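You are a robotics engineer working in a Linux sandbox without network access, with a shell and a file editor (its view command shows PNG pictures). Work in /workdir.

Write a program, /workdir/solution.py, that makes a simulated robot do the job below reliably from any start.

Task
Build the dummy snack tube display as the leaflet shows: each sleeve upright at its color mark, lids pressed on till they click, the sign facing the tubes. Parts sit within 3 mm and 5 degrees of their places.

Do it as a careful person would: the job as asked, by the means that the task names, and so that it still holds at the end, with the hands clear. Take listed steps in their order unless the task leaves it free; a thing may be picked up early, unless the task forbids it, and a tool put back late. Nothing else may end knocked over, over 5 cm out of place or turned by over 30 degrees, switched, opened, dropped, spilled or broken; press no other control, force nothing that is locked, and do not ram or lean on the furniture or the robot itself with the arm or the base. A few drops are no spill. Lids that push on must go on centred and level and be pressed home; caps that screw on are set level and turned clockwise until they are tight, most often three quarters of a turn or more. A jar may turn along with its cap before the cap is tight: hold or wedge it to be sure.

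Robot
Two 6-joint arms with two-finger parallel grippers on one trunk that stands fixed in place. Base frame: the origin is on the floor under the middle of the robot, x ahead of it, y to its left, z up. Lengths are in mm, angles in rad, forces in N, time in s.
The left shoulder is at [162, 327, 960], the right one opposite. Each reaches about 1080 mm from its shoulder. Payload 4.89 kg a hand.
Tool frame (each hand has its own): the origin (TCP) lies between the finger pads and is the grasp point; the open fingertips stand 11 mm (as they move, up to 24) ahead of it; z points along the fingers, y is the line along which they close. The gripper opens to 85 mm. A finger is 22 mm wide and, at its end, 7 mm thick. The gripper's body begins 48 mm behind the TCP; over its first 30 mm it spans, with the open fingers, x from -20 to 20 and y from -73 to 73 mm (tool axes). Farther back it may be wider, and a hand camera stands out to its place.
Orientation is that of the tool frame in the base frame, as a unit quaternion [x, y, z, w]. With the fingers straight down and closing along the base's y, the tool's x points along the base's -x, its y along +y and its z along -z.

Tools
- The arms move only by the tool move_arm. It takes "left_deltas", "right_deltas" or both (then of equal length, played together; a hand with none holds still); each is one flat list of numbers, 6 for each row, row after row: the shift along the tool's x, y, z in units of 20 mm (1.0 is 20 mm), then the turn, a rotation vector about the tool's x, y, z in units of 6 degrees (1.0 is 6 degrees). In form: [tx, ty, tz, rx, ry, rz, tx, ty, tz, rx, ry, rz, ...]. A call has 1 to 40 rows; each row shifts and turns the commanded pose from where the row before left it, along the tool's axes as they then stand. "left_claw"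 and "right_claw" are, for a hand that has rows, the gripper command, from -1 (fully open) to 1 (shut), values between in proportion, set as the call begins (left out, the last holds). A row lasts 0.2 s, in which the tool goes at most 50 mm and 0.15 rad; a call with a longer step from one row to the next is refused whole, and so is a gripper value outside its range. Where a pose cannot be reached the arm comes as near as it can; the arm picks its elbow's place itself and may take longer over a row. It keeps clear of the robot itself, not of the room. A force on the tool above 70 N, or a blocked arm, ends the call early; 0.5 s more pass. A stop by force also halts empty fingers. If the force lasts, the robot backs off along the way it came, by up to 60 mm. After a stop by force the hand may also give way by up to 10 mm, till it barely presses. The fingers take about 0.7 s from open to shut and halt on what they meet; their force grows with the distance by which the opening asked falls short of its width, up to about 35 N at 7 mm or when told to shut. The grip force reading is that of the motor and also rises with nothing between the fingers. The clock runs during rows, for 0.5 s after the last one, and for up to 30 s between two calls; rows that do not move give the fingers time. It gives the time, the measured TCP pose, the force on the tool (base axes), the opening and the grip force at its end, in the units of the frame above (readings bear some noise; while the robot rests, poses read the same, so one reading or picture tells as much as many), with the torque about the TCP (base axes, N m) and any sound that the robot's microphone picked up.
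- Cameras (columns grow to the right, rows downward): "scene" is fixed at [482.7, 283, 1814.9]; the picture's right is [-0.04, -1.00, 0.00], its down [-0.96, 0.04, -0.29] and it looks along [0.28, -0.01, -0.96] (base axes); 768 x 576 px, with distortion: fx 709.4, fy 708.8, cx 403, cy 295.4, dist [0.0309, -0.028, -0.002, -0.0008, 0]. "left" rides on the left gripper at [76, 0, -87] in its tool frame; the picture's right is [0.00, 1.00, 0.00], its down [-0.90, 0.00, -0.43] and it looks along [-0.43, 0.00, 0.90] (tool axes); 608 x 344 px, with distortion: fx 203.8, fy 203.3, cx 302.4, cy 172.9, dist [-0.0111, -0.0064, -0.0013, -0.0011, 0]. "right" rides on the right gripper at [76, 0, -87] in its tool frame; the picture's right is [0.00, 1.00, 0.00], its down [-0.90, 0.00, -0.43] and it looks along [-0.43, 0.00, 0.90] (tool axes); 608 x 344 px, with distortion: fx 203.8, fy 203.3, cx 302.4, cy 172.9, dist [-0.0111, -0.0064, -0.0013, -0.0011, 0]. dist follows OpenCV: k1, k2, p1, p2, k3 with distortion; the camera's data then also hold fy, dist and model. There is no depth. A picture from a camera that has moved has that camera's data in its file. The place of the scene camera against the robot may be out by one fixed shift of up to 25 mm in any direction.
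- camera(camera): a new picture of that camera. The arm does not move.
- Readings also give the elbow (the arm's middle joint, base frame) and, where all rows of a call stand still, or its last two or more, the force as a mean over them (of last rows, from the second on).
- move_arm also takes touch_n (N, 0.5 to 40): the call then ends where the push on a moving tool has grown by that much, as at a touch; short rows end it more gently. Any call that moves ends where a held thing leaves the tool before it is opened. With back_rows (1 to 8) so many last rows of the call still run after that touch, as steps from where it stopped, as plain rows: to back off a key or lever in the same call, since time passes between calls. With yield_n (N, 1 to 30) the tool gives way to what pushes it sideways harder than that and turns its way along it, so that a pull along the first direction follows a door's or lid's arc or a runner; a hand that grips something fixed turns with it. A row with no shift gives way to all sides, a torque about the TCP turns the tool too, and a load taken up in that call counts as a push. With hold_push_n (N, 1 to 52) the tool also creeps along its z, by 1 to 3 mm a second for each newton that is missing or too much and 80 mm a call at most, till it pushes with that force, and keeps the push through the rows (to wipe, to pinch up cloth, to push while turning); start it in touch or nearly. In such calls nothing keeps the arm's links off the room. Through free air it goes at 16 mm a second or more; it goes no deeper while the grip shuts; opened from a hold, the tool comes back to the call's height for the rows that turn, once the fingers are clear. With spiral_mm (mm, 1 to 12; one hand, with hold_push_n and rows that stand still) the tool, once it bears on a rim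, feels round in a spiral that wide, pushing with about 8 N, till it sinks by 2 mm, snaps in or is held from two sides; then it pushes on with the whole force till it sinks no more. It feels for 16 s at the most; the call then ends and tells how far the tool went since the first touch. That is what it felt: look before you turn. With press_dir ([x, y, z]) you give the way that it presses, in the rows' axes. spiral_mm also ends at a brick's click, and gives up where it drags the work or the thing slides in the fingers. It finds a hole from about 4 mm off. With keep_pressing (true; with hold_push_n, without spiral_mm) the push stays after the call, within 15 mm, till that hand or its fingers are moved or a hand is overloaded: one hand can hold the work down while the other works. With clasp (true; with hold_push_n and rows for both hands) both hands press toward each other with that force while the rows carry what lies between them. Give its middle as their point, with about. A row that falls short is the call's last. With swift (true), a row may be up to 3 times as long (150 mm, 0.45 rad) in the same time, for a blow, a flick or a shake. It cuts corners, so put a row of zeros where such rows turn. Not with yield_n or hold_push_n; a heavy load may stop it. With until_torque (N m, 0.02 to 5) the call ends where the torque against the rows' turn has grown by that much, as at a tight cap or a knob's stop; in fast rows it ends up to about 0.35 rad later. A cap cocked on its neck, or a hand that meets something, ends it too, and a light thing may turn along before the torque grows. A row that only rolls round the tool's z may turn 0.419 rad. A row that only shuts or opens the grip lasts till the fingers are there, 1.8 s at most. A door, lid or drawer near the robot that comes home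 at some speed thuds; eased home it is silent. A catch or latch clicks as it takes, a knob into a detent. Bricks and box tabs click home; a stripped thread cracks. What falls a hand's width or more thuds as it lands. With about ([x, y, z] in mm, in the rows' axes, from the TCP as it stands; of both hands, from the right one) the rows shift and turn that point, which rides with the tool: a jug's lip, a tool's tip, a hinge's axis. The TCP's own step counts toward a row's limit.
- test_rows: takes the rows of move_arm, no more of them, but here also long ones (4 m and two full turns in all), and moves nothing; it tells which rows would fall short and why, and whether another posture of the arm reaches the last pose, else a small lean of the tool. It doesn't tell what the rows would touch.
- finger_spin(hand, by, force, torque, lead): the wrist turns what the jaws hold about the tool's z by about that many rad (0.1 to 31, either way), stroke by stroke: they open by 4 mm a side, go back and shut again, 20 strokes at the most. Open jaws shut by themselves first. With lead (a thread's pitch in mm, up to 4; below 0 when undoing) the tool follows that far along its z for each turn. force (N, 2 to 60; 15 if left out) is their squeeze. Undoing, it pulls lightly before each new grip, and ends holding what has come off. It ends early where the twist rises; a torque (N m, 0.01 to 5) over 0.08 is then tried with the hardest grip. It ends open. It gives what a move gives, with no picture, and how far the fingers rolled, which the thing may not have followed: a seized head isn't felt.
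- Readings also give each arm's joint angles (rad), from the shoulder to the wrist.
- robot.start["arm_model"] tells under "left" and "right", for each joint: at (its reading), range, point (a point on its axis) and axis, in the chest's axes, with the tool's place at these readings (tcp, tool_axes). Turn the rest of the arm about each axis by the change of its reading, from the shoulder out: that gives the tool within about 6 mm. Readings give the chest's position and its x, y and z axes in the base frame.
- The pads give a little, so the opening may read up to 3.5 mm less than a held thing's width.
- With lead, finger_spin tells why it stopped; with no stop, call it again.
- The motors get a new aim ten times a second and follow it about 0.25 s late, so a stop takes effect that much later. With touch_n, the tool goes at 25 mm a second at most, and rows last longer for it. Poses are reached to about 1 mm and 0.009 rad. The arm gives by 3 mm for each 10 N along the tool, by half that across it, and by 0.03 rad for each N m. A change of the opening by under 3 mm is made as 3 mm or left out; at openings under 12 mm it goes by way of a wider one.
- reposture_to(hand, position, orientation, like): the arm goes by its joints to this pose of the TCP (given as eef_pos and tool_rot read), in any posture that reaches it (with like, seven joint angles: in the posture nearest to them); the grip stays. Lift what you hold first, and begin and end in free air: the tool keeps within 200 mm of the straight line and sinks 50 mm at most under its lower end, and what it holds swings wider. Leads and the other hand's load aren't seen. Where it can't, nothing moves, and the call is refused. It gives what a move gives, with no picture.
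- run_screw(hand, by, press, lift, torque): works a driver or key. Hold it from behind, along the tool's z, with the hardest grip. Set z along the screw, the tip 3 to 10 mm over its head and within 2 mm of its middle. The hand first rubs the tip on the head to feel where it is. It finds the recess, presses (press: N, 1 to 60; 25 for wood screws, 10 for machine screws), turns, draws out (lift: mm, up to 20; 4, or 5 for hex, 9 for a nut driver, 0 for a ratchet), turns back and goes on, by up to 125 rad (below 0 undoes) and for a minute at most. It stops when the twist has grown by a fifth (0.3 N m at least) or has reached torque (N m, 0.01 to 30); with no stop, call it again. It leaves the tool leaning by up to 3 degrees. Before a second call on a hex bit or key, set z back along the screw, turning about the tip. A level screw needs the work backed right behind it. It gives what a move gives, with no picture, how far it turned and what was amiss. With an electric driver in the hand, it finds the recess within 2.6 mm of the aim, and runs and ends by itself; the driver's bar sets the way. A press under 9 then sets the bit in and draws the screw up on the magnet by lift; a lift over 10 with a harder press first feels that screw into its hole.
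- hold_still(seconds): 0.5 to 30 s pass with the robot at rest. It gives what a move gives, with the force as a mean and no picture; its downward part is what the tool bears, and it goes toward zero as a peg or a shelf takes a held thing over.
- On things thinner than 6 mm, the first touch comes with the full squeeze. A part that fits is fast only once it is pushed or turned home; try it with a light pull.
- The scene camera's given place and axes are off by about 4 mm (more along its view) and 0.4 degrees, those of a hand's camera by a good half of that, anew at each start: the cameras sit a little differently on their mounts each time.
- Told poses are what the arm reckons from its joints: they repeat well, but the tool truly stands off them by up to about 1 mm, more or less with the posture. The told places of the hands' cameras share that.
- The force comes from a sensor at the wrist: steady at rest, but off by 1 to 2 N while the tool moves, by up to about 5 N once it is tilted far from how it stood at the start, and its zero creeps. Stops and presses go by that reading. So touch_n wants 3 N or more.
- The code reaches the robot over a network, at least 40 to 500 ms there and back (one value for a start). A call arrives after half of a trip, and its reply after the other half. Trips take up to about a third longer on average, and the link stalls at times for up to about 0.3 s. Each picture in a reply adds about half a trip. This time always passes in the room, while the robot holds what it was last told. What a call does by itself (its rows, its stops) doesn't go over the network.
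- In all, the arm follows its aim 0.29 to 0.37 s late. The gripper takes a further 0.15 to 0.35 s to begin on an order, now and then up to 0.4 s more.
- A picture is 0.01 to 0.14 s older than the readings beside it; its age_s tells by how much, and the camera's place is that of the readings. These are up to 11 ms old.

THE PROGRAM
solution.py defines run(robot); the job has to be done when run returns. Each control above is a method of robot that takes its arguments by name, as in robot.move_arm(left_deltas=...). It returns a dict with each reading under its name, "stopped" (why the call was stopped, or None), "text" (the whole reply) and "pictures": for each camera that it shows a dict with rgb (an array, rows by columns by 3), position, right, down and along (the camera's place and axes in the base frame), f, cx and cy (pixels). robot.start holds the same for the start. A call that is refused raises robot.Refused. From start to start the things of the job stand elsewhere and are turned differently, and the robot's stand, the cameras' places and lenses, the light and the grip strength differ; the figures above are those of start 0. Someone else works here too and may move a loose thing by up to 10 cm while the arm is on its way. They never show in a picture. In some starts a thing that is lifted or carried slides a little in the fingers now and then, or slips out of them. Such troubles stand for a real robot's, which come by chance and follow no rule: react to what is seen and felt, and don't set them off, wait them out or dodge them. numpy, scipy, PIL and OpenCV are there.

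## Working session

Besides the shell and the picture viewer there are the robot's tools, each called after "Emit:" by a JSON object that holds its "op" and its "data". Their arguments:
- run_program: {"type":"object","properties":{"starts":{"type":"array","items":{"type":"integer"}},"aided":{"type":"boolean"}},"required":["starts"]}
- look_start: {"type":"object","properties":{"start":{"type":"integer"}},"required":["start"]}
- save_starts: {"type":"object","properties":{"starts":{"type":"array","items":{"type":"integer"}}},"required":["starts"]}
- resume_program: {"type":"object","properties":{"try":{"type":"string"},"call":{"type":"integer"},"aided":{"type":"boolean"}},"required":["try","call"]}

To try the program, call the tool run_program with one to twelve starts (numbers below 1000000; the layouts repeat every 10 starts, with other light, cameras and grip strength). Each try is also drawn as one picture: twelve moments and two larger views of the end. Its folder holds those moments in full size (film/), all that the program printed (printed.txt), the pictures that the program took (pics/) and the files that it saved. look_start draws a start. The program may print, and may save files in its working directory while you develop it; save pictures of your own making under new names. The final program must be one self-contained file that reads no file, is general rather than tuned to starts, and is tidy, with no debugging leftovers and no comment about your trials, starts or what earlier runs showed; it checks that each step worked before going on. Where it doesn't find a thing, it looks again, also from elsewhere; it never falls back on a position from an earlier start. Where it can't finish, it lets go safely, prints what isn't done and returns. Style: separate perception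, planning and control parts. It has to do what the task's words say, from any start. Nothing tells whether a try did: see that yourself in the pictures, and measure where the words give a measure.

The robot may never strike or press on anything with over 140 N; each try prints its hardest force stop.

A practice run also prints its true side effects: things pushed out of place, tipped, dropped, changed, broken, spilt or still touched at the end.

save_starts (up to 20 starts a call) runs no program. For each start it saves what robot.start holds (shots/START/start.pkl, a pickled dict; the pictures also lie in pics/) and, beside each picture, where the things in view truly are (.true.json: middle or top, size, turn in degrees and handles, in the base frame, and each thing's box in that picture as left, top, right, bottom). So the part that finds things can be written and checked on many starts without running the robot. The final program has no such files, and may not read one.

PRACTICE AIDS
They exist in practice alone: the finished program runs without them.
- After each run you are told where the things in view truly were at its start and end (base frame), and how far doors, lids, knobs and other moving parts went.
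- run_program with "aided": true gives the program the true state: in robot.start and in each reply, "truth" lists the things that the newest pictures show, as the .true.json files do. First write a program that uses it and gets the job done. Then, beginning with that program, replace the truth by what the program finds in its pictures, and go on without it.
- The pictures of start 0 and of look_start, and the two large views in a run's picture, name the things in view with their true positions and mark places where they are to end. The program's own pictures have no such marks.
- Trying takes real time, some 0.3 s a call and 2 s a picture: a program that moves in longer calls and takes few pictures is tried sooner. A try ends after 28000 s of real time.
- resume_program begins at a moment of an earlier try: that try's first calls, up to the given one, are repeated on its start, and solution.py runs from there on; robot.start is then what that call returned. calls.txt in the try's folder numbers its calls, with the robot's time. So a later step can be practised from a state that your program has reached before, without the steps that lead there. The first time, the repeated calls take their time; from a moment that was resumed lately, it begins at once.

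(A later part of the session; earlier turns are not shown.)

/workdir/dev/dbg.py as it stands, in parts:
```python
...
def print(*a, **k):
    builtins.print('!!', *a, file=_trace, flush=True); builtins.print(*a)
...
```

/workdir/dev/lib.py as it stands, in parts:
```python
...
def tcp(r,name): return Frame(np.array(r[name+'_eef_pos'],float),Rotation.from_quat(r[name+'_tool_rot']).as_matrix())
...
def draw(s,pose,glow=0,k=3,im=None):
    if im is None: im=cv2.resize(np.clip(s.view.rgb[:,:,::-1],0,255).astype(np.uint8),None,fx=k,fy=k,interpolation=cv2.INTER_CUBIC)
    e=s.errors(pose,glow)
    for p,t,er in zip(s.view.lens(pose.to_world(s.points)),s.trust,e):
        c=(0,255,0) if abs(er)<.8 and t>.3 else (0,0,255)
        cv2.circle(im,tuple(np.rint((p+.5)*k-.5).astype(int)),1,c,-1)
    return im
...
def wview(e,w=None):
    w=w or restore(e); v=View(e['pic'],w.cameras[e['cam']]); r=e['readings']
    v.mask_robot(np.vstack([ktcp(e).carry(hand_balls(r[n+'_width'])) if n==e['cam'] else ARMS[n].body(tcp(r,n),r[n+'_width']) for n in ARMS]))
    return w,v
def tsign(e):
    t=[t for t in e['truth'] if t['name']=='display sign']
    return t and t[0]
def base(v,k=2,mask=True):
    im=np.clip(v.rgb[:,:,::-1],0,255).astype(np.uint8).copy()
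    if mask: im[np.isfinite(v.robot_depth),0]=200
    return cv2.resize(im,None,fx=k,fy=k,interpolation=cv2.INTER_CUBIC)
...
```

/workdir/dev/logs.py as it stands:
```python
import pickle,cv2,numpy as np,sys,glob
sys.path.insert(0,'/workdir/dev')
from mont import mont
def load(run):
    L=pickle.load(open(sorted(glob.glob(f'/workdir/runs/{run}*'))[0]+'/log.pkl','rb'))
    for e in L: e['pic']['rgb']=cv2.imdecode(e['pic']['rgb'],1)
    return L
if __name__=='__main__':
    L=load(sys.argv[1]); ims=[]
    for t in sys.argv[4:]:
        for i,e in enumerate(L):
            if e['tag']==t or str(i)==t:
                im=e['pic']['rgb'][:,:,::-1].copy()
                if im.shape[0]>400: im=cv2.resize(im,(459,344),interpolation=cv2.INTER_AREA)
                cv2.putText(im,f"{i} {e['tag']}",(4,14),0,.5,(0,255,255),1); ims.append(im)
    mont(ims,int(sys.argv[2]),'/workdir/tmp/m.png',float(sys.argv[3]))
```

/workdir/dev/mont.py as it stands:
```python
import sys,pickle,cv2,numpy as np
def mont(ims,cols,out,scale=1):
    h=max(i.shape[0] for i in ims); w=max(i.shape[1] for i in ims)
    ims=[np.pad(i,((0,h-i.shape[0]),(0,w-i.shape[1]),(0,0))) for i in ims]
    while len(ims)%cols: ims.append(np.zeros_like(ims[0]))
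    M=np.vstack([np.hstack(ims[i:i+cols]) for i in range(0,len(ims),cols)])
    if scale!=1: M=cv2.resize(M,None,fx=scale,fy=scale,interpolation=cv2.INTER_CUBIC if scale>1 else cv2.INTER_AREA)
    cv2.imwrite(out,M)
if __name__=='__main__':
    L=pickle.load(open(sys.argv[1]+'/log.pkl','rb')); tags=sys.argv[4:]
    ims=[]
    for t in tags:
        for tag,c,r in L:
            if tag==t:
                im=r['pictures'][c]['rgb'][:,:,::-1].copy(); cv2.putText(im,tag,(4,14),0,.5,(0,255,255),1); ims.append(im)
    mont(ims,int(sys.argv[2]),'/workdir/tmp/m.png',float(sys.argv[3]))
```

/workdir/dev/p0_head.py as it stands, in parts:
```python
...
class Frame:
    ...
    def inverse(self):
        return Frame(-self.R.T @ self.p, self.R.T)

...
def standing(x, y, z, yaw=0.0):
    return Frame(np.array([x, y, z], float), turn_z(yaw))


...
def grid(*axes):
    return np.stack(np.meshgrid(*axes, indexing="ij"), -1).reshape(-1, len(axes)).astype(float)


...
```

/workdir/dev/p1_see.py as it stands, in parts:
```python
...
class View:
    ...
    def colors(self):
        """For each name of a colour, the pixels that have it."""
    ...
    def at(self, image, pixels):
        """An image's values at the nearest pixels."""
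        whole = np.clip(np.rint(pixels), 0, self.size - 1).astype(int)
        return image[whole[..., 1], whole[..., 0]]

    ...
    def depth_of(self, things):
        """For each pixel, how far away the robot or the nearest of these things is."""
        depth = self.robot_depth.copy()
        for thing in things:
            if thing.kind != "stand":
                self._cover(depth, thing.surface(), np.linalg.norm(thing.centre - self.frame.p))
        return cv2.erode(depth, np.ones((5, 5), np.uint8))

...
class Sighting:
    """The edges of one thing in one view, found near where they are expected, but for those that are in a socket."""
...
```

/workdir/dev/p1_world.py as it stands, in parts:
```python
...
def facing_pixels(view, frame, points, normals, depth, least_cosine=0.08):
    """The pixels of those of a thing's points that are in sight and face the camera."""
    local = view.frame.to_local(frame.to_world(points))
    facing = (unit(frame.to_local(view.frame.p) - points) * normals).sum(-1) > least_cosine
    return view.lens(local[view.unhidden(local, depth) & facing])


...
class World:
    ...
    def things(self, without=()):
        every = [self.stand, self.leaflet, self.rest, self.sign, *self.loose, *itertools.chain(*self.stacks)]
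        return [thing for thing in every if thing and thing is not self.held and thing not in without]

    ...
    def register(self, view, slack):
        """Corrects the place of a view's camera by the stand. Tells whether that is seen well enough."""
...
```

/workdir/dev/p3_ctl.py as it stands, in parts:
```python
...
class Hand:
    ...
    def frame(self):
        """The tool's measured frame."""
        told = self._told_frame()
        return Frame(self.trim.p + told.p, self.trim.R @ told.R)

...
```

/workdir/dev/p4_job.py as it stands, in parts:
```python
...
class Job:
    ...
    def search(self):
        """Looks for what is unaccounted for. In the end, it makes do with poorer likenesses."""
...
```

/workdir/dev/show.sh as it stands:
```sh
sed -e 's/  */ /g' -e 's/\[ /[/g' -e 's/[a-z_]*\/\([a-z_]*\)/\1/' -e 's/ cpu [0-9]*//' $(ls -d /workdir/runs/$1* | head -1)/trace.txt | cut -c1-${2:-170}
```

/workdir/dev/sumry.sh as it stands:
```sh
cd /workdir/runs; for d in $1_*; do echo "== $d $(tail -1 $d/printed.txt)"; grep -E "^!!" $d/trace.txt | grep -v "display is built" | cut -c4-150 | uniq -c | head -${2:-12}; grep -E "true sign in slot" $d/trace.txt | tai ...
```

```bash
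cd /workdir/dev; sh sumry.sh 041 0 | paste - - - | cut -c1-200; sh show.sh 041_start66 190 | awk '/setting up the sign/{f=1} f' | grep -v "^ # " | head -150
```

```text
== 041_start60 t=612 cpu=64 pics=111	   true sign in slot [-0.5 -2.   0. ] tilt 1	   sign_lean -2.0 foot [-0.3  0.8  0.5]
== 041_start61 t=618 cpu=72 pics=115	   true sign in slot [-0.4 -1.4  0. ] tilt 1	   sign_lean -1.0 foot [-0.7  0.7  0. ]
== 041_start62 t=595 cpu=86 pics=122	   true sign in slot [ 0. -1.  0.] tilt 1	   sign_lean -1.3 foot [-0.6  0.4  0.4]
== 041_start63 t=549 cpu=66 pics=113	   true sign in slot [ 0.2 -1.   0. ] tilt 1	   sign_lean -1.2 foot [0.1 0.4 0.6]
== 041_start64 t=733 cpu=96 pics=126	   true sign in slot [ 0.9 -1.1  0. ] tilt 1	   sign_lean -0.9 foot [ 0.6  0.4 -0. ]
== 041_start65 t=948 cpu=96 pics=168	   true sign in slot [-0.6 -1.6  0. ] tilt 1	   sign_lean -1.6 foot [-0.7 -1.5 -0.3]
== 041_start66 t=668 cpu=84 pics=127	   true sign in slot [-0.6 -1.9  0. ] tilt 1	   sign_lean -2.2 foot [-0.2  1.3  1. ]
== 041_start67 t=927 cpu=217 pics=149	   true sign in slot [-0.3 -0.7  0. ] tilt 1	   sign_lean -1.0 foot [-1.3  0.6 -0.2]
== 041_start68 t=576 cpu=68 pics=114	   true sign in slot [ 0.2 -0.8  0. ] tilt 1	   sign_lean -1.1 foot [0.9 0.3 0.2]
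== 041_start69 t=603 cpu=88 pics=114	   true sign in slot [-0.3 -1.8  0. ] tilt 1	   sign_lean -1.4 foot [0.2 0.1 0.4]
--- step 16 call 237: setting up the sign
 . 505.2 look_at l n17 p[774.6 -55. 1016.6] e[-1. 0.4 1.3] r[-5 -2 0] F[1.4 0.9 0.3] T[-6 20 -10] w0.0/27.3 
 . 507.4 look_at l n4 p[788.3 -56.4 1014.7] e[0.1 0. -0.5] r[-3 1 -3] F[1. 0.4 -0.8] T[-9 14 -7] w0.0/27.3 
 measure_sign True [775.2 -131.1 835.2] yaw 157.4 tilt 2.1 err[0.2 -1.1 0.2] tilt 2
 . 512.0 grip_sign l n14 open=40 p[708.5 -108.7 971.9] e[-0.2 0.1 -0.3] r[6 -3 -5] F[0.8 0.8 0.7] T[-14 10 -1] w39.9/0.1 
 measure_sign True [775.5 -130.7 835.9] yaw 157.3 tilt 1.8 err[0.5 -0.7 0.9] tilt 2
 . 516.0 grip_sign l n4 touch=6 p[709.7 -106.5 918.4] e[-0.2 -0.3 0.5] r[2 0 2] F[0.2 -0.3 1. ] T[2 0 2] w39.9/0.0 
 . 517.8 grip_sign l n2 p[709.9 -105.8 918.1] e[-0. 0.5 0.2] r[2 -1 2] F[0.6 0.4 1. ] T[-8 5 1] w39.9/0.1 
 . 519.9 grip_sign l n3 open=0 p[709.9 -105.9 918.1] e[-0. 0.4 0.2] r[0 -1 -1] F[0.4 -0.3 1. ] T[-5 6 -4] w2.8/29.3 
 . 522.1 carry l n4 p[709.9 -105.7 942.2] e[0. 0.1 -0.7] r[2 -3 3] F[0.4 0.3 -0.3] T[-6 7 -3] w2.8/29.7 
 . 528.2 carry l n26 p[850.4 231.6 947.8] e[0.9 0.1 -0.8] r[-1 2 -1] F[-0.1 0.1 0. ] T[-9 -5 -1] w2.8/29.7 
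 . 536.4 look_at r n36 p[759.2 137.5 955.4] e[1.3 -0.5 0.2] r[-2 -1 1] F[-2.2 -0.6 -3.3] T[38 -25 -19] w85.0/0.0 
 true sign in slot [2. 1.4 35. ] tilt 5
 register True [1.7 1.4 -0.2]
 measure_held True SLID [-3.4 0.3 -1.4] 0.1 err[0.3 3.2 2.5] tilt 5
 true sign in slot [2. 1.4 35. ] tilt 5
 measure_stand True [811.7 314.5 740.5] -95.71 err[0.7 -0.5 1. ] tilt 0
 . 541.7 line_up_sign l n4 p[849.4 228.2 939.3] e[-0.4 -0.1 0.3] r[-2 2 -3] F[-0.1 0.6 0.9] T[-19 -3 1] w2.8/29.9 
 true sign in slot [5.1 0.7 26. ] tilt 5
 measure_stand True [811.3 314.4 740.6] -95.66 err[0.3 -0.6 1.1] tilt 0
 . 543.6 line_up_sign l n3 p[849.7 228.1 938.7] e[0.2 -0.1 -0.3] r[-2 2 -2] F[-0.3 0.4 0.8] T[-15 -8 0] w2.8/29.5 
 true sign in slot [5. 1.7 26. ] tilt 5
 measure_stand True [811.6 314.4 740.5] -95.67 err[0.6 -0.6 1. ] tilt 0
 . 547.0 insert_sign l n10 touch=3 p[850.1 228.1 928.8] e[0.3 -0.1 0.2] r[0 3 -2] F[0.2 0.1 0.6] T[-10 3 2] w2.8/29.8 
 true sign in slot [5.1 0.7 16. ] tilt 5
 . 549.3 insert_sign l n5 touch=5 p[849.4 221.5 928.9] e[0.2 1.4 -0.1] r[13 1 1] F[0. 3.4 0.3] T[35 -8 -2] w2.8/29.9 
 . 552.2 insert_sign l n10 touch=5 p[851. 237.5 927.1] e[0.1 0.4 -0.2] r[7 2 0] F[0.4 2.5 -0.4] T[28 -3 -1] w2.8/29.4 
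 . 553.5 insert_sign l n2 p[851. 238.4 926.8] e[-0. -0.1 -0.5] r[2 3 0] F[0.6 1.5 0.6] T[15 3 -2] w2.8/29.4 
 . 555.7 insert_sign l n7 touch=5 p[851.1 238.9 919.4] e[0.1 0.4 5.1] r[0 1 1] F[1.1 1.7 1.2] T[-6 7 1] w2.8/29.1 TOUCH 
 true sign in slot [1.1 1.3 1. ] tilt 1
 . 557.7 look_at r n3 p[757.9 137.4 955.6] e[-0.1 -0.2 0.5] r[-1 -1 0] F[-2.3 -0.9 -3.3] T[40 -23 -17] w85.0/0.1 
 true sign in slot [1.1 1.3 1. ] tilt 1
 register True [1.6 -2.6 -0.3]
 measure_held True SLID [3.4 0.6 -7. ] 0.8 err[-0.7 -2.6 8.2] tilt 1
!! setting up the sign: the sign doesn't go down the slot
--- step 17 call 266: getting clear
--- step 18 call 266: setting up the sign
 . 562.5 carry l n3 p[851. 238.8 939.6] e[-0.2 -0.4 0. ] r[-4 3 -2] F[0.8 0.5 -0.4] T[-13 10 -3] w2.8/29.8 
 . 564.0 carry l n3 p[849.7 232.9 942.2] e[-0.2 -1. 0.6] r[-1 -4 -1] F[-0.1 0.8 0. ] T[-18 -3 -2] w2.8/30.6 
 . 565.6 look_at r n3 p[758.2 137.7 954.2] e[0.2 0.1 -0.9] r[-2 -1 0] F[-2.1 -0.5 -2.9] T[33 -20 -17] w85.0/0.1 
 true sign in slot [1.1 1.3 29. ] tilt 5
 register True [1.5 1.2 -0.5]
 measure_held True SLID [-5.1 0. 4. ] 0.1 err[-0.1 2.8 4.5] tilt 5
 true sign in slot [1.1 1.3 29. ] tilt 5
 measure_stand True [811.4 314.4 740.5] -95.71 err[0.4 -0.6 1. ] tilt 0
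 . 570.9 line_up_sign l n4 p[848. 229.1 936.7] e[-0.3 0.2 -0.5] r[-2 -4 -2] F[-0.1 -0.1 0.5] T[-6 -3 -1] w2.8/29.5 
 true sign in slot [4.2 -0.4 24. ] tilt 5
 measure_stand True [811.6 314.5 740.5] -95.73 err[0.6 -0.5 1. ] tilt 0
 . 574.3 insert_sign l n10 touch=3 p[848.5 229.7 926.4] e[0. 0.7 -0.4] r[-2 -3 -1] F[0.5 0.2 0.9] T[-11 5 0] w2.8/29.6 
 true sign in slot [5.2 -0.3 14. ] tilt 5
 . 576.6 insert_sign l n5 touch=5 p[847.3 220.4 928.1] e[-0. 0.3 0.9] r[17 -5 -3] F[0.5 4.1 1.6] T[27 -5 -1] w2.8/29.8 
 . 579.7 insert_sign l n11 touch=5 p[849. 237.3 925.5] e[-0.1 -0.4 0.2] r[8 -5 -1] F[0.8 2.7 -0.2] T[36 -8 -2] w2.8/29.7 
 . 581.2 insert_sign l n3 p[849.1 238.4 925.5] e[-0.2 -1.4 0.2] r[0 -1 -1] F[0.1 0.2 -0.7] T[18 -12 -2] w2.8/29.6 
 . 583.0 insert_sign l n7 touch=5 p[849.1 239.1 920. ] e[-0.2 -0.7 7.7] r[0 -1 -4] F[0.2 1. 0.7] T[-6 -5 -3] w2.8/30.0 TOUCH 
 true sign in slot [1.2 0.3 1. ] tilt 0
 . 585.0 look_at r n3 p[758.5 137.7 954.7] e[0.6 0. -0.5] r[-1 -1 1] F[-2.3 -0.5 -2.9] T[35 -21 -20] w85.0/0.0 
 true sign in slot [1.2 0.3 1. ] tilt 0
 register True [1. -2.5 -0.5]
 measure_held True SLID [4.4 0.2 -12. ] 0.0 err[-1.1 -2.3 14.5] tilt 0
!! setting up the sign: the sign doesn't go down the slot
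--- step 19 call 282: getting clear
--- step 20 call 282: setting up the sign
 . 590.3 carry l n3 p[849.5 239.5 939.7] e[0.2 -0.3 0.1] r[-3 1 2] F[0.5 0.4 0.1] T[-10 6 -4] w2.8/30.6 
 . 591.8 carry l n3 p[849.7 233.7 933.9] e[-0.1 -0.3 0.4] r[-2 0 2] F[0.2 0.4 0.1] T[-15 5 0] w2.8/30.3 
 . 593.6 look_at r n4 p[737.1 102.3 999.9] e[-0.4 -0. 0.8] r[-3 -2 0] F[-2.3 -0.2 -2.9] T[31 -22 -24] w85.0/0.0 
 true sign in slot [-1.8 0. 23. ] tilt 6
 register True [1.3 -2.2 -0.1]
 measure_held True SLID [-4.6 0.2 11.3] 2.1 err[-0.2 -2.3 3. ] tilt 6
 true sign in slot [-1.8 0. 23. ] tilt 6
 measure_stand True [811.7 314.3 740.5] -95.66 err[0.7 -0.7 1. ] tilt 0
 . 599.5 line_up_sign l n5 p[850.3 234.1 945. ] e[0.3 -0.3 -0.5] r[3 4 -1] F[0.4 0.2 0.3] T[-10 3 -2] w2.8/29.7 
 true sign in slot [1.2 0.3 31. ] tilt 4
 measure_stand True [811.6 314.4 740.5] -95.70 err[0.6 -0.6 1. ] tilt 0
 . 601.8 line_up_sign l n4 p[850.9 234.1 939.6] e[-0.1 0.1 0.1] r[2 5 0] F[-0.2 0.3 -0.4] T[-12 -5 -1] w2.8/29.6 
 true sign in slot [1.1 1.3 26. ] tilt 4
 measure_stand True [811.3 314.5 740.5] -95.66 err[0.3 -0.5 1. ] tilt 0
 . 605.2 insert_sign l n10 touch=3 p[850.8 234. 929.7] e[0.1 -0.1 0.3] r[2 4 0] F[0.4 0.3 0.7] T[-12 3 0] w2.8/29.9 
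 true sign in slot [1.1 1.3 16. ] tilt 4
 . 607.5 insert_sign l n5 touch=5 p[850.3 225.4 929.8] e[0.4 1.2 0.3] r[17 2 -1] F[0.5 3.1 0.8] T[28 0 -2] w2.8/29.7 
 . 610.6 insert_sign l n11 touch=5 p[851.6 242.3 926.7] e[-0.1 0.2 -0.4] r[12 0 -1] F[1. 1.8 0. ] T[23 6 -2] w2.8/29.6 
 . 612.1 insert_sign l n3 p[852. 245.3 926.4] e[0. 0.4 -0.7] r[-4 2 -1] F[0.4 0.3 -0.7] T[-10 3 -1] w2.8/29.6 
 . 614.1 insert_sign l n7 touch=5 p[851.9 245. 922. ] e[-0.1 0.1 7.9] r[-4 2 -3] F[-0.1 -0.9 1.2] T[-11 2 -1] w2.8/30.2 TOUCH 
 true sign in slot [-1.9 1. 1. ] tilt 1
 . 616.3 look_at r n4 p[728.7 157.8 955.2] e[-0.6 0.2 0.1] r[-3 -6 3] F[-1.9 0.1 -2.9] T[24 -26 -17] w85.0/0.1 
 true sign in slot [-1.9 1. 1. ] tilt 1
 register True [0.8 -2.9 -0.1]
 measure_held True same err[-0.3 -2.7 2.4] tilt 1
 . 622.2 steady_sign l n3 open=24 p[851.6 244.4 921.3] e[-0.1 -0.2 -0.3] r[-3 2 -2] F[0.8 0.1 0.6] T[-2 9 -3] w24.1/0.0 
 true sign in slot [-0.4 -3.9 0. ] tilt 3
 . 625.9 steady_sign l n12 p[866.9 243.2 921. ] e[0.6 0. -0.6] r[-2 2 -1] F[0.5 0.8 -0.4] T[-15 6 -2] w24.1/0.1 
 true sign in slot [-0.3 4.2 0. ] tilt 2
 . 628.2 steady_sign l n5 p[869. 242.8 921.4] e[-0.3 -0.1 0.3] r[-1 3 0] F[0.5 0.4 0.1] T[-8 17 -2] w24.1/0.0 
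 true sign in slot [-0.4 5.2 0. ] tilt 3
 . 630.5 steady_sign l n5 p[866.3 243.4 921.2] e[0. 0. -0.2] r[-3 0 -2] F[0. 0.7 0.9] T[-10 -1 -1] w24.1/0.1 
 true sign in slot [-0.3 4.2 0. ] tilt 3
 . 633.2 steady_sign l n7 p[851.6 244.7 921.1] e[-0.1 0.1 -0.2] r[-2 1 -1] F[0.7 0.6 0.4] T[-9 8 -2] w24.1/0.1 
 true sign in slot [-0.3 4.2 0. ] tilt 3
 . 636.4 steady_sign l n9 p[845.2 245.1 921.6] e[-0.5 -0.2 0.4] r[-1 1 -1] F[0.4 0.4 -0.4] T[-5 4 -3] w24.1/0.1 
 true sign in slot [-1.1 3.1 0. ] tilt 2
 . 640.7 steady_sign l n15 p[838.9 245.8 921.4] e[0.2 -0.1 0.1] r[-1 1 -1] F[0.6 0.5 0.1] T[-7 6 -3] w24.1/0.1 
 true sign in slot [-0.6 -1.9 0. ] tilt 1
 . 643.0 steady_sign l n5 p[840.5 245.7 921.6] e[-0.2 -0.1 0.1] r[-1 0 -1] F[0.2 0.6 0.5] T[-8 1 -3] w24.1/0.0 
 true sign in slot [-0.6 -1.9 0. ] tilt 1
 . 645.6 steady_sign l n6 p[850.4 244.8 921. ] e[-0.3 0.1 -0.4] r[-1 1 0] F[0.5 -0.1 0.5] T[1 6 -3] w24.1/0.1 
 . 647.7 steady_sign l n6 p[851.4 248.4 971.5] e[0.1 0.3 0.2] r[-1 1 0] F[0.6 0.4 0.3] T[-7 6 -3] w24.1/0.1 
 . 655.8 park r n36 open=85 p[374.7 -634.5 1100.4] e[0.9 0.1 0.5] r[-1 1 -1] F[0.1 1. 0.5] T[-15 1 0] w85.0/0.1 
 . 659.6 look_at l n14 p[785.3 296.7 1018.7] e[-1.1 -0. -0.5] r[6 -3 5] F[1.7 1.9 1.6] T[-25 27 -11] w24.1/0.0 
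 true sign in slot [-0.6 -1.9 0. ] tilt 1
 register True [0.9 2.6 -0.9]
 . 662.6 look_at l n8 p[795.3 346. 1018.9] e[0.3 0.5 -0.3] r[-5 -1 2] F[2.1 1.3 0.9] T[-12 30 -15] w24.1/0.0 
 true sign in slot [-0.6 -1.9 0. ] tilt 1
 register True [2.6 1.1 -1.3]
 measure_sign True [855.7 310.6 837.5] yaw -95.8 tilt 1.8 err[0.7 -0.4 1.5] tilt 1
 sign_lean -2.2 foot [-0.2 1.3 1. ]
 sign_lean -2.2 foot [-0.2 1.3 1. ]
--- step 21 call 323: None
 . 667.9 park l n19 open=85 p[372.1 632.2 1099.5] e[-1.6 -2.2 -0.4] r[2 -2 1] F[0.2 0.7 0.6] w85.0/0.0 
!! The display is built.
```

```bash
cd /workdir/dev; sh show.sh 041_start65 150 | awk '/setting up the sign/{f=1} f' | grep -v "true sign\|steady_sign\|line_up_sign\|measure_stand\| \. .* look_at\|insert_sign l" | head -120; sh show.sh 041_start66 190 | grep "^ # .*right"; cat t_held.py | head -40
```

```text
--- step 16 call 246: setting up the sign
 # 96 left look_at
 # 97 left look_at
 measure_sign True [824.5 -119.8 835.5] yaw -164.5 tilt 1.9 err[-0.5 -0.8 0.5] tilt 2
 . 568.7 grip_sign l n14 open=40 p[747.4 -146.4 971.9] e[-0.2 -0.6 0.5] r[2 2 0] F[0.7 -0.4 0.9] T[9 13 7] w40.0/0.1 
 # 98 left grip_sign
 measure_sign True [824.5 -119.9 835.2] yaw -164.5 tilt 2.1 err[-0.5 -0.9 0.2] tilt 2
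 . 572.8 grip_sign l n4 touch=6 p[756.3 -141.8 917.3] e[-0.1 0. 0.3] r[-1 -1 0] F[0.4 -0.7 0.9] T[8 9 8] w40.0/0.0 
 # 99 left grip_sign
 . 574.7 grip_sign l n2 p[756.2 -141.9 917.4] e[-0.2 -0.1 0.4] r[-1 -1 0] F[0.6 -0.8 0.8] T[9 12 7] w40.0/0.3 
 . 577.0 grip_sign l n3 open=0 p[756.2 -141.8 917.4] e[-0.2 0. 0.4] r[-1 -1 0] F[0.7 -0.6 0.8] T[9 12 9] w2.9/36.3 
 # 100 left grip_sign
 . 579.4 carry l n4 p[756.6 -141.7 942.3] e[0.4 0.1 -0.6] r[0 1 1] F[0.9 -0.8 -0.4] T[10 19 4] w2.9/36.8 
 . 588.4 carry l n40 p[764.4 149.3 933.3] e[33.8 -180.9 -15.3] r[24 4 -1364] F[0.3 -0.4 0.5] T[16 0 0] w2.9/36.6 
 . 593.7 carry l n22 p[730.8 330.2 947.5] e[0.2 0. -1.1] r[0 -1 1] F[1.3 -0.3 0.6] T[12 24 1] w2.9/36.6 
 # 101 right look_at
 register True [-0.3 2.3 -3.2]
 measure_held True same err[0.6 0. 0.8] tilt 5
 # 105 left insert_sign
 # 106 left insert_sign
 # 107 right look_at
 register True [-1.2 0.8 -1.8]
 measure_held True same err[0.4 -0.7 0.6] tilt 0
 . 668.3 park r n36 open=85 p[372.1 -633.9 1099.4] e[-1.5 0.5 -0.7] r[-2 -1 -2] F[0.9 -0.1 0.7] T[4 14 1] w85.1/0.1 
 # 116 left look_at
 register True [-0.4 -3.3 -3.5]
 # 117 left look_at
 register True [-2. -1.7 -4.3]
 measure_sign True [800.1 288.1 835.7] yaw -31.9 tilt 0.9 err[-0.9 -0.9 -0.3] tilt 1
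--- step 17 call 300: setting up the sign
 # 118 left look_at
 # 119 left look_at
 measure_sign True [800.3 288.9 836. ] yaw 148.2 tilt 0.7 err[-0.7 -0.1 -0. ] tilt 1
 . 697.9 grip_sign l n12 open=40 p[859.8 253.8 972.9] e[-0.8 0.4 -0.1] r[-4 3 4] F[0.2 0.1 0.8] T[1 3 5] w40.0/0.1 
 # 120 left grip_sign
!! setting up the sign: the sign is not where it was
--- step 18 call 306: getting clear
--- step 19 call 306: setting up the sign
 . 705.0 straddle_sign l n28 open=40 p[731.3 330.3 973.3] e[1.1 -0.3 0.4] r[-3 1 -4] F[1.2 0. 1.4] T[4 20 0] w40.0/0.1 
 # 121 left straddle_sign
 . 708.9 straddle_sign l n4 touch=6 p[738.4 326. 918.7] e[0.1 0.5 -0.1] r[-3 4 -2] F[1. -0.1 1.9] T[6 18 4] w40.0/0.0 
 # 130 left look_at
 register True [-0.5 -3.4 -4.1]
 # 131 left look_at
 register True [-2.1 -1.6 -4.1]
 measure_sign True [800.6 288.8 835.2] yaw -31.9 tilt 1.4 err[-0.4 -1.2 -0.8] tilt 1
--- step 20 call 331: setting up the sign
 # 132 left look_at
 # 133 left look_at
 measure_sign True [800.7 289.9 836. ] yaw 148.4 tilt 1.5 err[-0.3 -0.1 -0. ] tilt 1
 . 769.0 grip_sign l n40 open=40 p[754.6 295.6 990.7] e[1.7 -27.7 18.5] r[-69 -63 -561] F[0.1 0.3 0.9] T[-2 1 3] w40.0/0.1 
 . 771.4 grip_sign l n7 open=40 p[752.8 323.5 972.7] e[-0.1 0.2 0.5] r[5 2 -2] F[0. 0. 0.9] T[0 -2 1] w40.0/0.0 
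 # 134 left grip_sign
 measure_sign True [800.7 289.9 836. ] yaw 148.4 tilt 1.3 err[-0.3 -0.1 0. ] tilt 1
 . 775.5 grip_sign l n4 touch=6 p[743.9 326.9 918.2] e[0.2 -0.2 -0. ] r[3 4 -4] F[-0.3 0.2 0.8] T[-2 -6 0] w40.0/0.2 
 # 135 left grip_sign
 . 777.4 grip_sign l n2 p[743.9 327.8 917.6] e[0.2 0.7 -0.5] r[2 4 -3] F[-0.1 0.2 0.5] T[1 -5 2] w40.0/0.1 
 . 779.5 grip_sign l n3 open=0 p[743.6 327.6 917.5] e[-0.1 0.5 -0.6] r[-1 -2 -2] F[-0.3 -0.8 0.9] T[-13 12 6] w2.9/36.8 
 # 136 left grip_sign
 . 781.9 carry l n4 p[743.6 326.7 945.4] e[-0.2 -0.9 0.2] r[1 -3 -2] F[0. 0.7 0.1] T[-6 1 1] w2.9/36.5 
 . 783.4 carry l n3 p[732.7 328.4 949.5] e[-0.5 -0.3 0.7] r[-2 -1 -1] F[0.5 0.3 0.3] T[-1 9 2] w2.9/37.2 
 # 137 right look_at
 register True [-0.5 2.3 -3. ]
 measure_held True same err[-1.3 -0.5 -0.1] tilt 5
 # 140 left insert_sign
 # 141 left insert_sign
 # 142 right look_at
 register True [-1.1 1.2 -1.8]
 measure_held True same err[-1.4 0. -0.8] tilt 0
 . 854.8 park r n34 open=85 p[372.8 -633.9 1098. ] e[-0.8 0.6 -2.1] r[-3 -2 2] F[1. -0.2 0.5] T[4 15 1] w85.1/0.0 
 # 151 left look_at
 register True [-1.1 -3.6 -4.1]
 # 152 left look_at
 register True [-2. -1.8 -4. ]
 measure_sign True [801. 288.5 835.3] yaw -32.0 tilt 1.6 err[-1. -1.5 -0.7] tilt 2
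--- step 21 call 382: setting up the sign
 # 153 left look_at
 # 154 left look_at
 measure_sign True [801.4 289.9 836.2] yaw 148.4 tilt 1.4 err[-0.6 -0.1 0.2] tilt 2
 . 885.7 grip_sign l n40 open=40 p[739.3 321. 972.1] e[-4.6 -8.2 -1.3] r[-33 -44 -363] F[0.1 0. 1.5] T[2 1 1] w40.0/0.1 
 . 887.7 grip_sign l n5 open=40 p[743.4 329.4 972.4] e[-0.5 0.2 -1. ] r[2 -2 1] F[0.5 0. 1.1] T[1 5 1] w40.0/0.1 
 # 155 left grip_sign
!! setting up the sign: the sign is not where it was
--- step 22 call 389: getting clear
--- step 23 call 389: setting up the sign
 . 890.0 straddle_sign l n4 open=40 p[748.4 318. 973.7] e[-0.6 -0.6 0.8] r[-3 -4 -4] F[-0.6 0.9 0.6] T[-11 -10 2] w40.0/0.2 
 # 156 left straddle_sign
 . 893.8 straddle_sign l n4 touch=6 p[741.3 323.8 918.9] e[0.4 0.2 0.2] r[-3 -2 -3] F[-0.5 0.2 0.8] T[-3 -9 1] w40.0/0.0 
 # 165 left look_at
 register True [-0.3 -3.4 -3.5]
 # 166 left look_at
 register True [-0.8 -1.8 -4.8]
 measure_sign False [801.4 289.9 836.2] yaw 148.4 tilt 1.4 err[0.4 0.9 0.2] tilt 1
 # 167 left look_at
 register True [0.9 3.6 -3.9]
 measure_sign True [800.9 289.1 836.6] yaw 148.2 tilt 0.5 err[-0.1 0.1 0.6] tilt 1
 sign_lean -1.6 foot [-0.7 -1.5 -0.3]
 sign_lean -1.6 foot [-0.7 -1.5 -0.3]
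--- step 24 call 416: None
 . 948.4 park l n22 open=85 p[372.3 633.2 1101.9] e[-1.4 -1.4 1.8] r[4 1 -1] F[0.2 0.5 1.5] w84.8/0.0 
!! The display is built.
 # 97 right look_at
 # 103 right look_at
 # 104 right look_at
 # 109 right look_at
 # 110 right look_at
 # 116 right look_at
exec(open('/workdir/dev/lib.py').read())
from multiprocessing import Pool
import time
H=pickle.load(open('/workdir/tmp/held.pkl','rb'))
def one(a):
    k,n=a; o=H[k]; e=o['e']; w=restore(e)
    for t in w.things()+[w.held]: t.sure=True
    w,v=wview(e,w); tool=ktcp(e); ref=o['grip']; res=[]
    rng=np.random.default_rng(k)
    for j in range(n):
        g=ref
        if j:
            ang=rng.uniform(0,2*np.pi); d=rng.uniform(2,8); rot=np.radians(rng.uniform(-10,10))*(rng.random()<.6)
            g=ref.turned([0,rot,0],np.array([0,0,8.])).shifted(d*np.array([np.cos(ang),0,np.sin(ang)]))
        w.grip=g; t=time.process_time(); ok=w.measure_held(v,tool)
        res.append((o['id'],o['kind'],j,ok,w.grip is g,w.grip.p-ref.p,np.degrees(Rotation.from_matrix(w.grip.R@ref.R.T).as_rotvec()[1]),time.process_time()-t))
    return res
def test(kinds=SHAPES,n=3,every=1,verbose=8):
    ks=[k for k,o in enumerate(H) if o['kind'] in kinds and np.linalg.norm(o['slid'])<1.8 and np.linalg.norm(o['off'])<2 and abs(o['tilt']-o['tool_tilt'])<1.6 and not (o['id'].startswith('012_start20') and int(o['id'].split(':')[1])>60)][::every]
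    with Pool(2) as p: R=[r for rs in p.map(one,[(k,n) for k in ks]) for r in rs]
    for kind in kinds:
        for pert in (0,1):
            S=[r for r in R if r[1]==kind and bool(r[2])==pert]
            if not S: continue
            bad=[r for r in S if not r[3] or abs(r[5][0])>1.5 or abs(r[5][2])>2.5 or abs(r[6])>2]
            G=np.array([np.r_[r[5],r[6]] for r in S if not any(r is b for b in bad)])
            print(kind,'perturbed' if pert else 'same',f'n{len(S)} bad {len(bad)} kept {sum(r[4] for r in S)} mean',G.mean(0),'sd',G.std(0),f't{np.mean([r[7] for r in S]):.2f}')
            for r in bad[:verbose]: print('    ',r[0],r[2],r[3],r[5],round(r[6],1))
if __name__=='__main__': test(sys.argv[1:] or SHAPES,every=2)
```

```bash
cd /workdir/dev; python3 - <<'E'
exec(open('/workdir/dev/lib.py').read())
ims=[]
for run,ids in (('041_start65',(116,117,120)),('041_start66',(97,103,109))):
    L=load(run)
    for i in ids:
        w,v=wview(L[i]); s=w.sign
        if w.held: 
            s.frame=tcp(L[i]['readings'],w.holder)@w.grip
        w.register(v,3.0)
        d=v.depth_of(w.things([s]))
        sg=Sighting(v,'sign',d,w.stand); pose=v.frame.inverse()@s.frame; sg.search(pose,2.0)
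        im=draw(sg,pose,0,2,base(v,2)); ims.append(im[:, 208:1008])
mont(ims,2,'/workdir/tmp/m.png',0.8)
E
```

```text
(no output)
```

View /workdir/tmp/m.png

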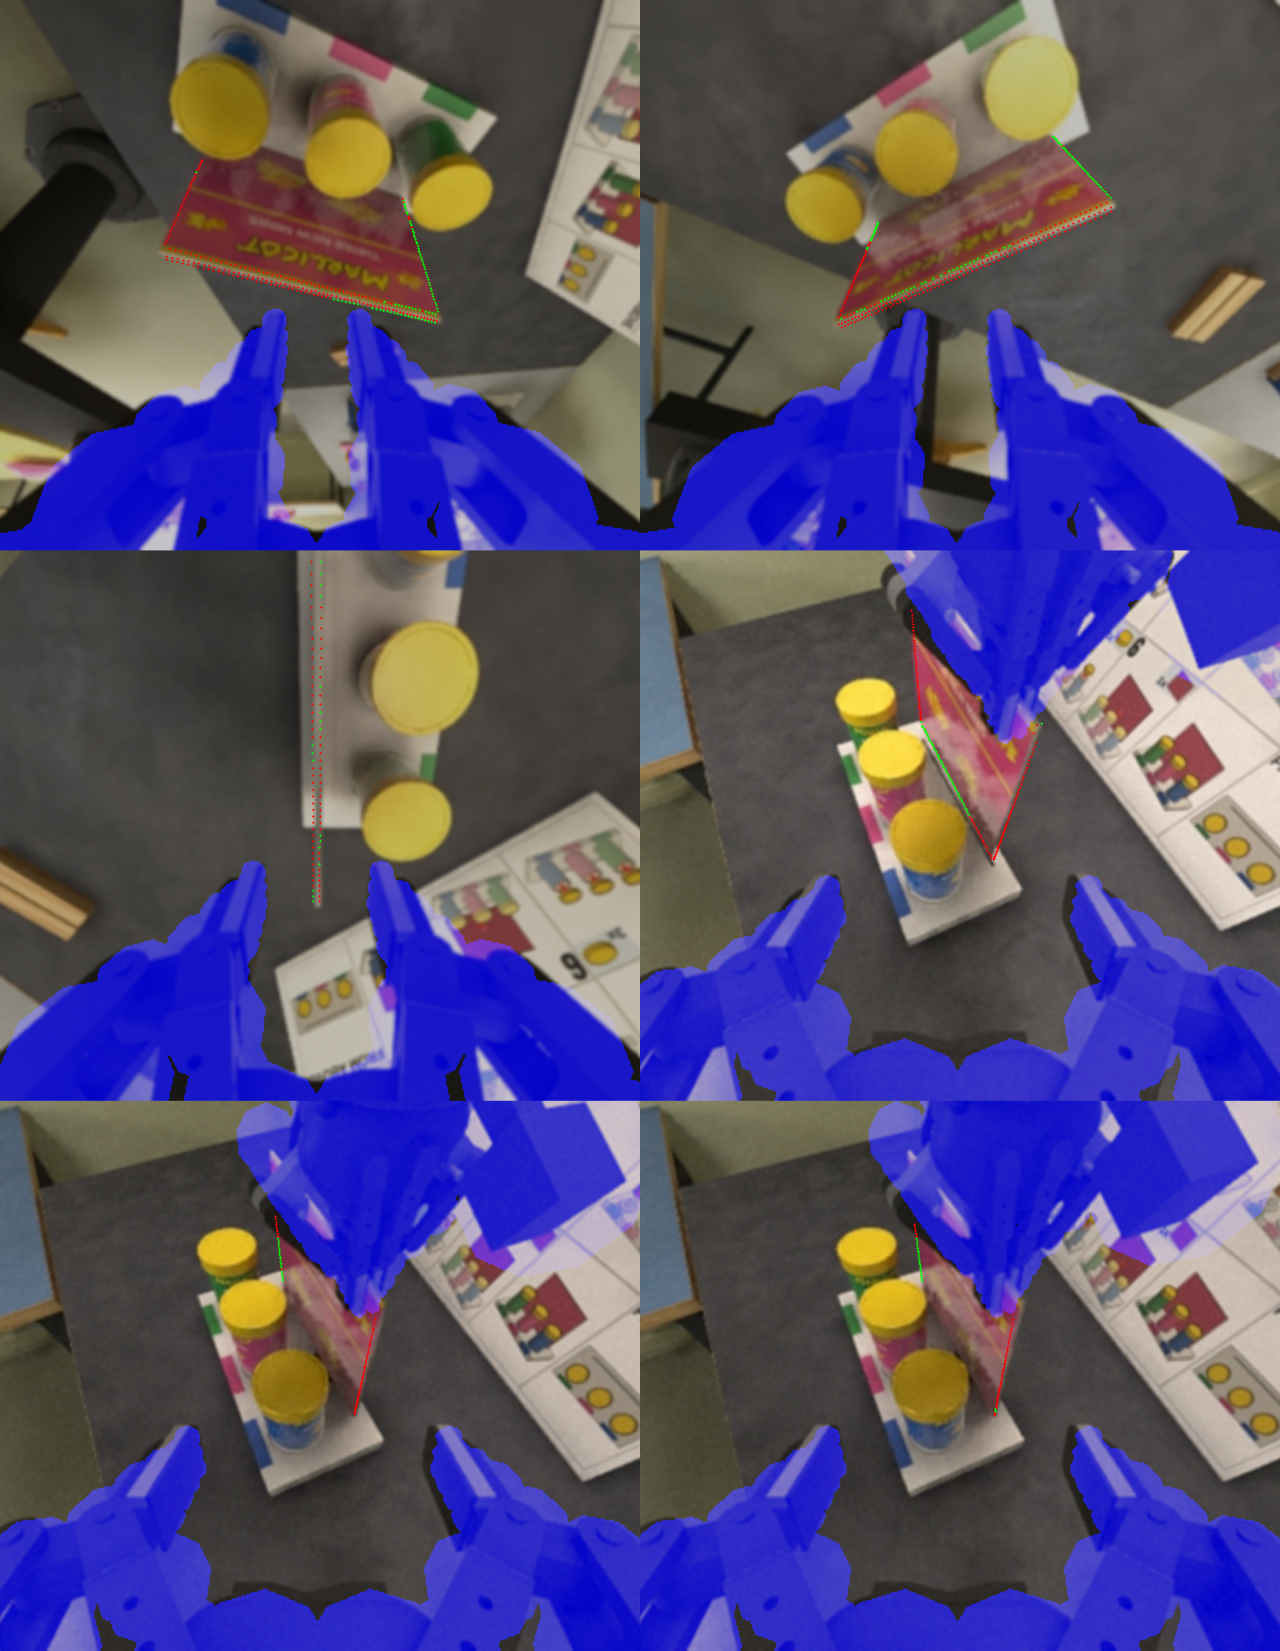

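```bash
cd /workdir/dev; for d in ../runs/03[1-7]* ../runs/04*; do echo -n "$(basename $d | sed 's/_start/:/') "; awk '/setting up the sign/{f=1} f' $d/trace.txt | grep -A1 "register" | grep -B1 measure_held | grep -v "^--" | sed -e 's/  */ /g' -e 's/\[ /[/g' -e 's/ register True / r/' -e 's/measure_held True //' -e 's/ tilt .*//' -e 's/SLID \[[^]]*\]/S/' | tr -d '\n' | cut -c1-200; echo; done | awk 'NF>1'; cat > t_pink.py <<'E'
exec(open('/workdir/dev/lib.py').read())
import multiprocessing
def go(d):
    try: L=load(d.split('/')[-1])
    except Exception: return ''
    out=[]
    for i,e in enumerate(L):
        t=tsign(e)
        if not t or 'inspect_sign' not in e['tag'] or t['tilt']>8: continue
        w,v=wview(e); fr=standing(t['centre'][0],t['centre'][1],t['centre'][2]-90,np.radians(t['yaw']))
        dep=v.depth_of(w.things([w.sign])); pts=grid(np.linspace(-85,85,12),[0],np.linspace(30,160,8))
        for side in (-1,1):
            px=facing_pixels(v,fr,pts,np.array([0,side,0]),dep,0.2)
            if len(px)>15:
                c=v.at(v.rgb,px); red=(c[:,0]-c[:,1])/(c[:,0]+c[:,1]+1)
                h=cv2.cvtColor(c[None]/255,cv2.COLOR_RGB2HSV)[0]
                out.append((side,v.at(v.colors['pink'],px).mean(),np.median(red),np.median((h[:,0]+180)%360+180),d[-11:],i))
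    return out
with multiprocessing.Pool(2) as p: R=[r for rs in p.map(go,sorted(glob.glob('/workdir/runs/03[1-7]*')+glob.glob('/workdir/runs/04*')+glob.glob('/workdir/runs/026*'))) for r in rs]
for side in (-1,1):
    A=np.array([r[1:4] for r in R if r[0]==side]); print(side,len(A)); print(np.percentile(A,[0,2,10,50,90,98,100],axis=0).T)
E
python3 t_pink.py
```

```text
031:48  r[-0.6 2.7 0.8] same err[-0.7 -0.2 1. ] r[-0.3 2.7 0.4] same err[-1.3 -0.1 0.7]
032:44  r[-2.9 1.2 1.4] same err[-0.4 -0.2 0.5] r[-2.5 1.9 2. ] same err[-0.1 -0.7 0.4]
032:47  r[0.5 0.3 -0.4] same err[-0.9 -1.5 1.7] r[0.8 -0.1 -0.5] same err[-0.8 -0.3 1.5]
032:49  r[-0.4 3.9 -0.2] same err[0.3 0.1 -0.2] r[-0.5 3.6 -0.2] same err[-0. -0.4 -0. ]
036:51  r[-0.8 -0.9 2.2] same err[-0.2 -0.4 1.3] r[-0.2 -0.7 2.3] same err[0. -1.3 1.2]
036:52  r[-3.2 0.4 -2.6] same err[0.9 -0.4 0.3] r[-3.8 -0.9 -2.5] same err[0.8 -0.4 0.2]
036:55  r[-1.5 1. 3.5] same err[-0.7 -1. 0.3] r[-2. 0.5 3.1] same err[-1.1 -1.4 0.4]
036:56  r[3.4 -0. -1.1] same err[1.1 1.2 -0.2] r[3.1 -0.2 -1. ] same err[0.4 0.1 -0.2]
037:54  r[1.8 0.2 0.5] same err[-0.4 -1.1 0.7] r[1.8 0.5 0.5] S 0.1 err[0.2 -2.8 4.7]
037:57  r[-0.7 -0.3 2.6] same err[-0. -1. 0.2] r[-0.8 -0.7 3.2] same err[-0.5 -1.2 0.6]
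037:58  r[-1.2 -1. -4.3] same err[1.2 0.7 0.9] r[-1.4 -2. -4.6] same err[1. 1. 1.]
037:59  r[-1. 1.2 -1.9] same err[-0.8 1.3 -0.6] r[-0.8 0.9 -1.9] same err[0. 1. -0.5]
040:50  r[-0.4 -0. 0.2] same err[-0.1 -1.1 -0.5] r[-0.9 -0.2 0.6] same err[-0.3 -0.4 0.6]
041:60  r[-1.2 -2. 1.4] same err[0.1 -0.4 1.3] r[-1.7 -1.8 0.9] same err[0.2 -0.2 0.9]
041:61  r[0.1 3.3 0.3] same err[-0.1 0.3 0.1] r[-0.7 2.2 1.5] same err[0. -0.4 0.5]
041:62  r[-0.7 -0.2 0.2] same err[-0.2 -0. -0.1] r[-0.4 -0.7 0. ] same err[-0.6 0.6 0.3]
041:64  r[1.7 -4.2 3.1] same err[0.7 0.1 1.2] r[2.4 -3. 3.2] same err[0.6 0.2 0.9]
041:65  r[-0.3 2.3 -3.2] same err[0.6 0. 0.8] r[-1.2 0.8 -1.8] same err[0.4 -0.7 0.6] r[-0.5 2.3 -3. ] same err[-1.3 -0.5 -0.1] r[-1.1 1.2 -1.8] same err[-1.4 0. -0.8]
041:66  r[1.7 1.4 -0.2] S 0.1 err[0.3 3.2 2.5] r[1.6 -2.6 -0.3] S 0.8 err[-0.7 -2.6 8.2] r[1.5 1.2 -0.5] S 0.1 err[-0.1 2.8 4.5] r[1. -2.5 -0.5] S 0.0 err[-1.1 -2.3 14.5] r[1.3 -2.2 -0.1] S 2.1 err[-0.2 -2.3
041:67  r[-1.1 -3.2 -2.1] S 0.0 err[-1.9 -3.7 0.7] r[-0.7 -3.1 -2.1] same err[-0.6 -2.2 -0.8]
041:68  r[-2.1 -0.5 1.2] same err[-1.5 0.2 1.1] r[-1.9 -0.8 0.7] same err[-1.9 -0.3 1.4]
041:69  r[-3.4 -2.3 -0.3] S 0.1 err[-1.1 -0.9 0.7] r[-3.6 -2. -0.4] same err[-0.2 -0.7 0.1]
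-1 154
[[  0.01   0.05   0.47   0.72   0.77   0.78   0.8 ]
 [  0.13   0.18   0.27   0.33   0.46   0.48   0.48]
 [337.9  340.37 342.3  348.47 358.57 370.32 376.07]]
1 10
[[  0.     0.     0.     0.     0.     0.     0.  ]
 [  0.01   0.01   0.02   0.02   0.03   0.03   0.03]
 [402.85 402.91 403.14 404.03 405.95 408.22 408.78]]awk: fatal: cannot open file `../runs/033_start40/trace.txt' for reading: No such file or directory
awk: fatal: cannot open file `../runs/033_start43/trace.txt' for reading: No such file or directory
awk: fatal: cannot open file `../runs/033_start46/trace.txt' for reading: No such file or directory
awk: fatal: cannot open file `../runs/033_start48/trace.txt' for reading: No such file or directory
awk: fatal: cannot open file `../runs/034_start46/trace.txt' for reading: No such file or directory
awk: fatal: cannot open file `../runs/034_start48/trace.txt' for reading: No such file or directory
awk: fatal: cannot open file `../runs/035_start28/trace.txt' for reading: No such file or directory
awk: fatal: cannot open file `../runs/035_start36/trace.txt' for reading: No such file or directory
awk: fatal: cannot open file `../runs/035_start43/trace.txt' for reading: No such file or directory
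awk: fatal: cannot open file `../runs/035_start46/trace.txt' for reading: No such file or directory
awk: fatal: cannot open file `../runs/035_start48/trace.txt' for reading: No such file or directory
```

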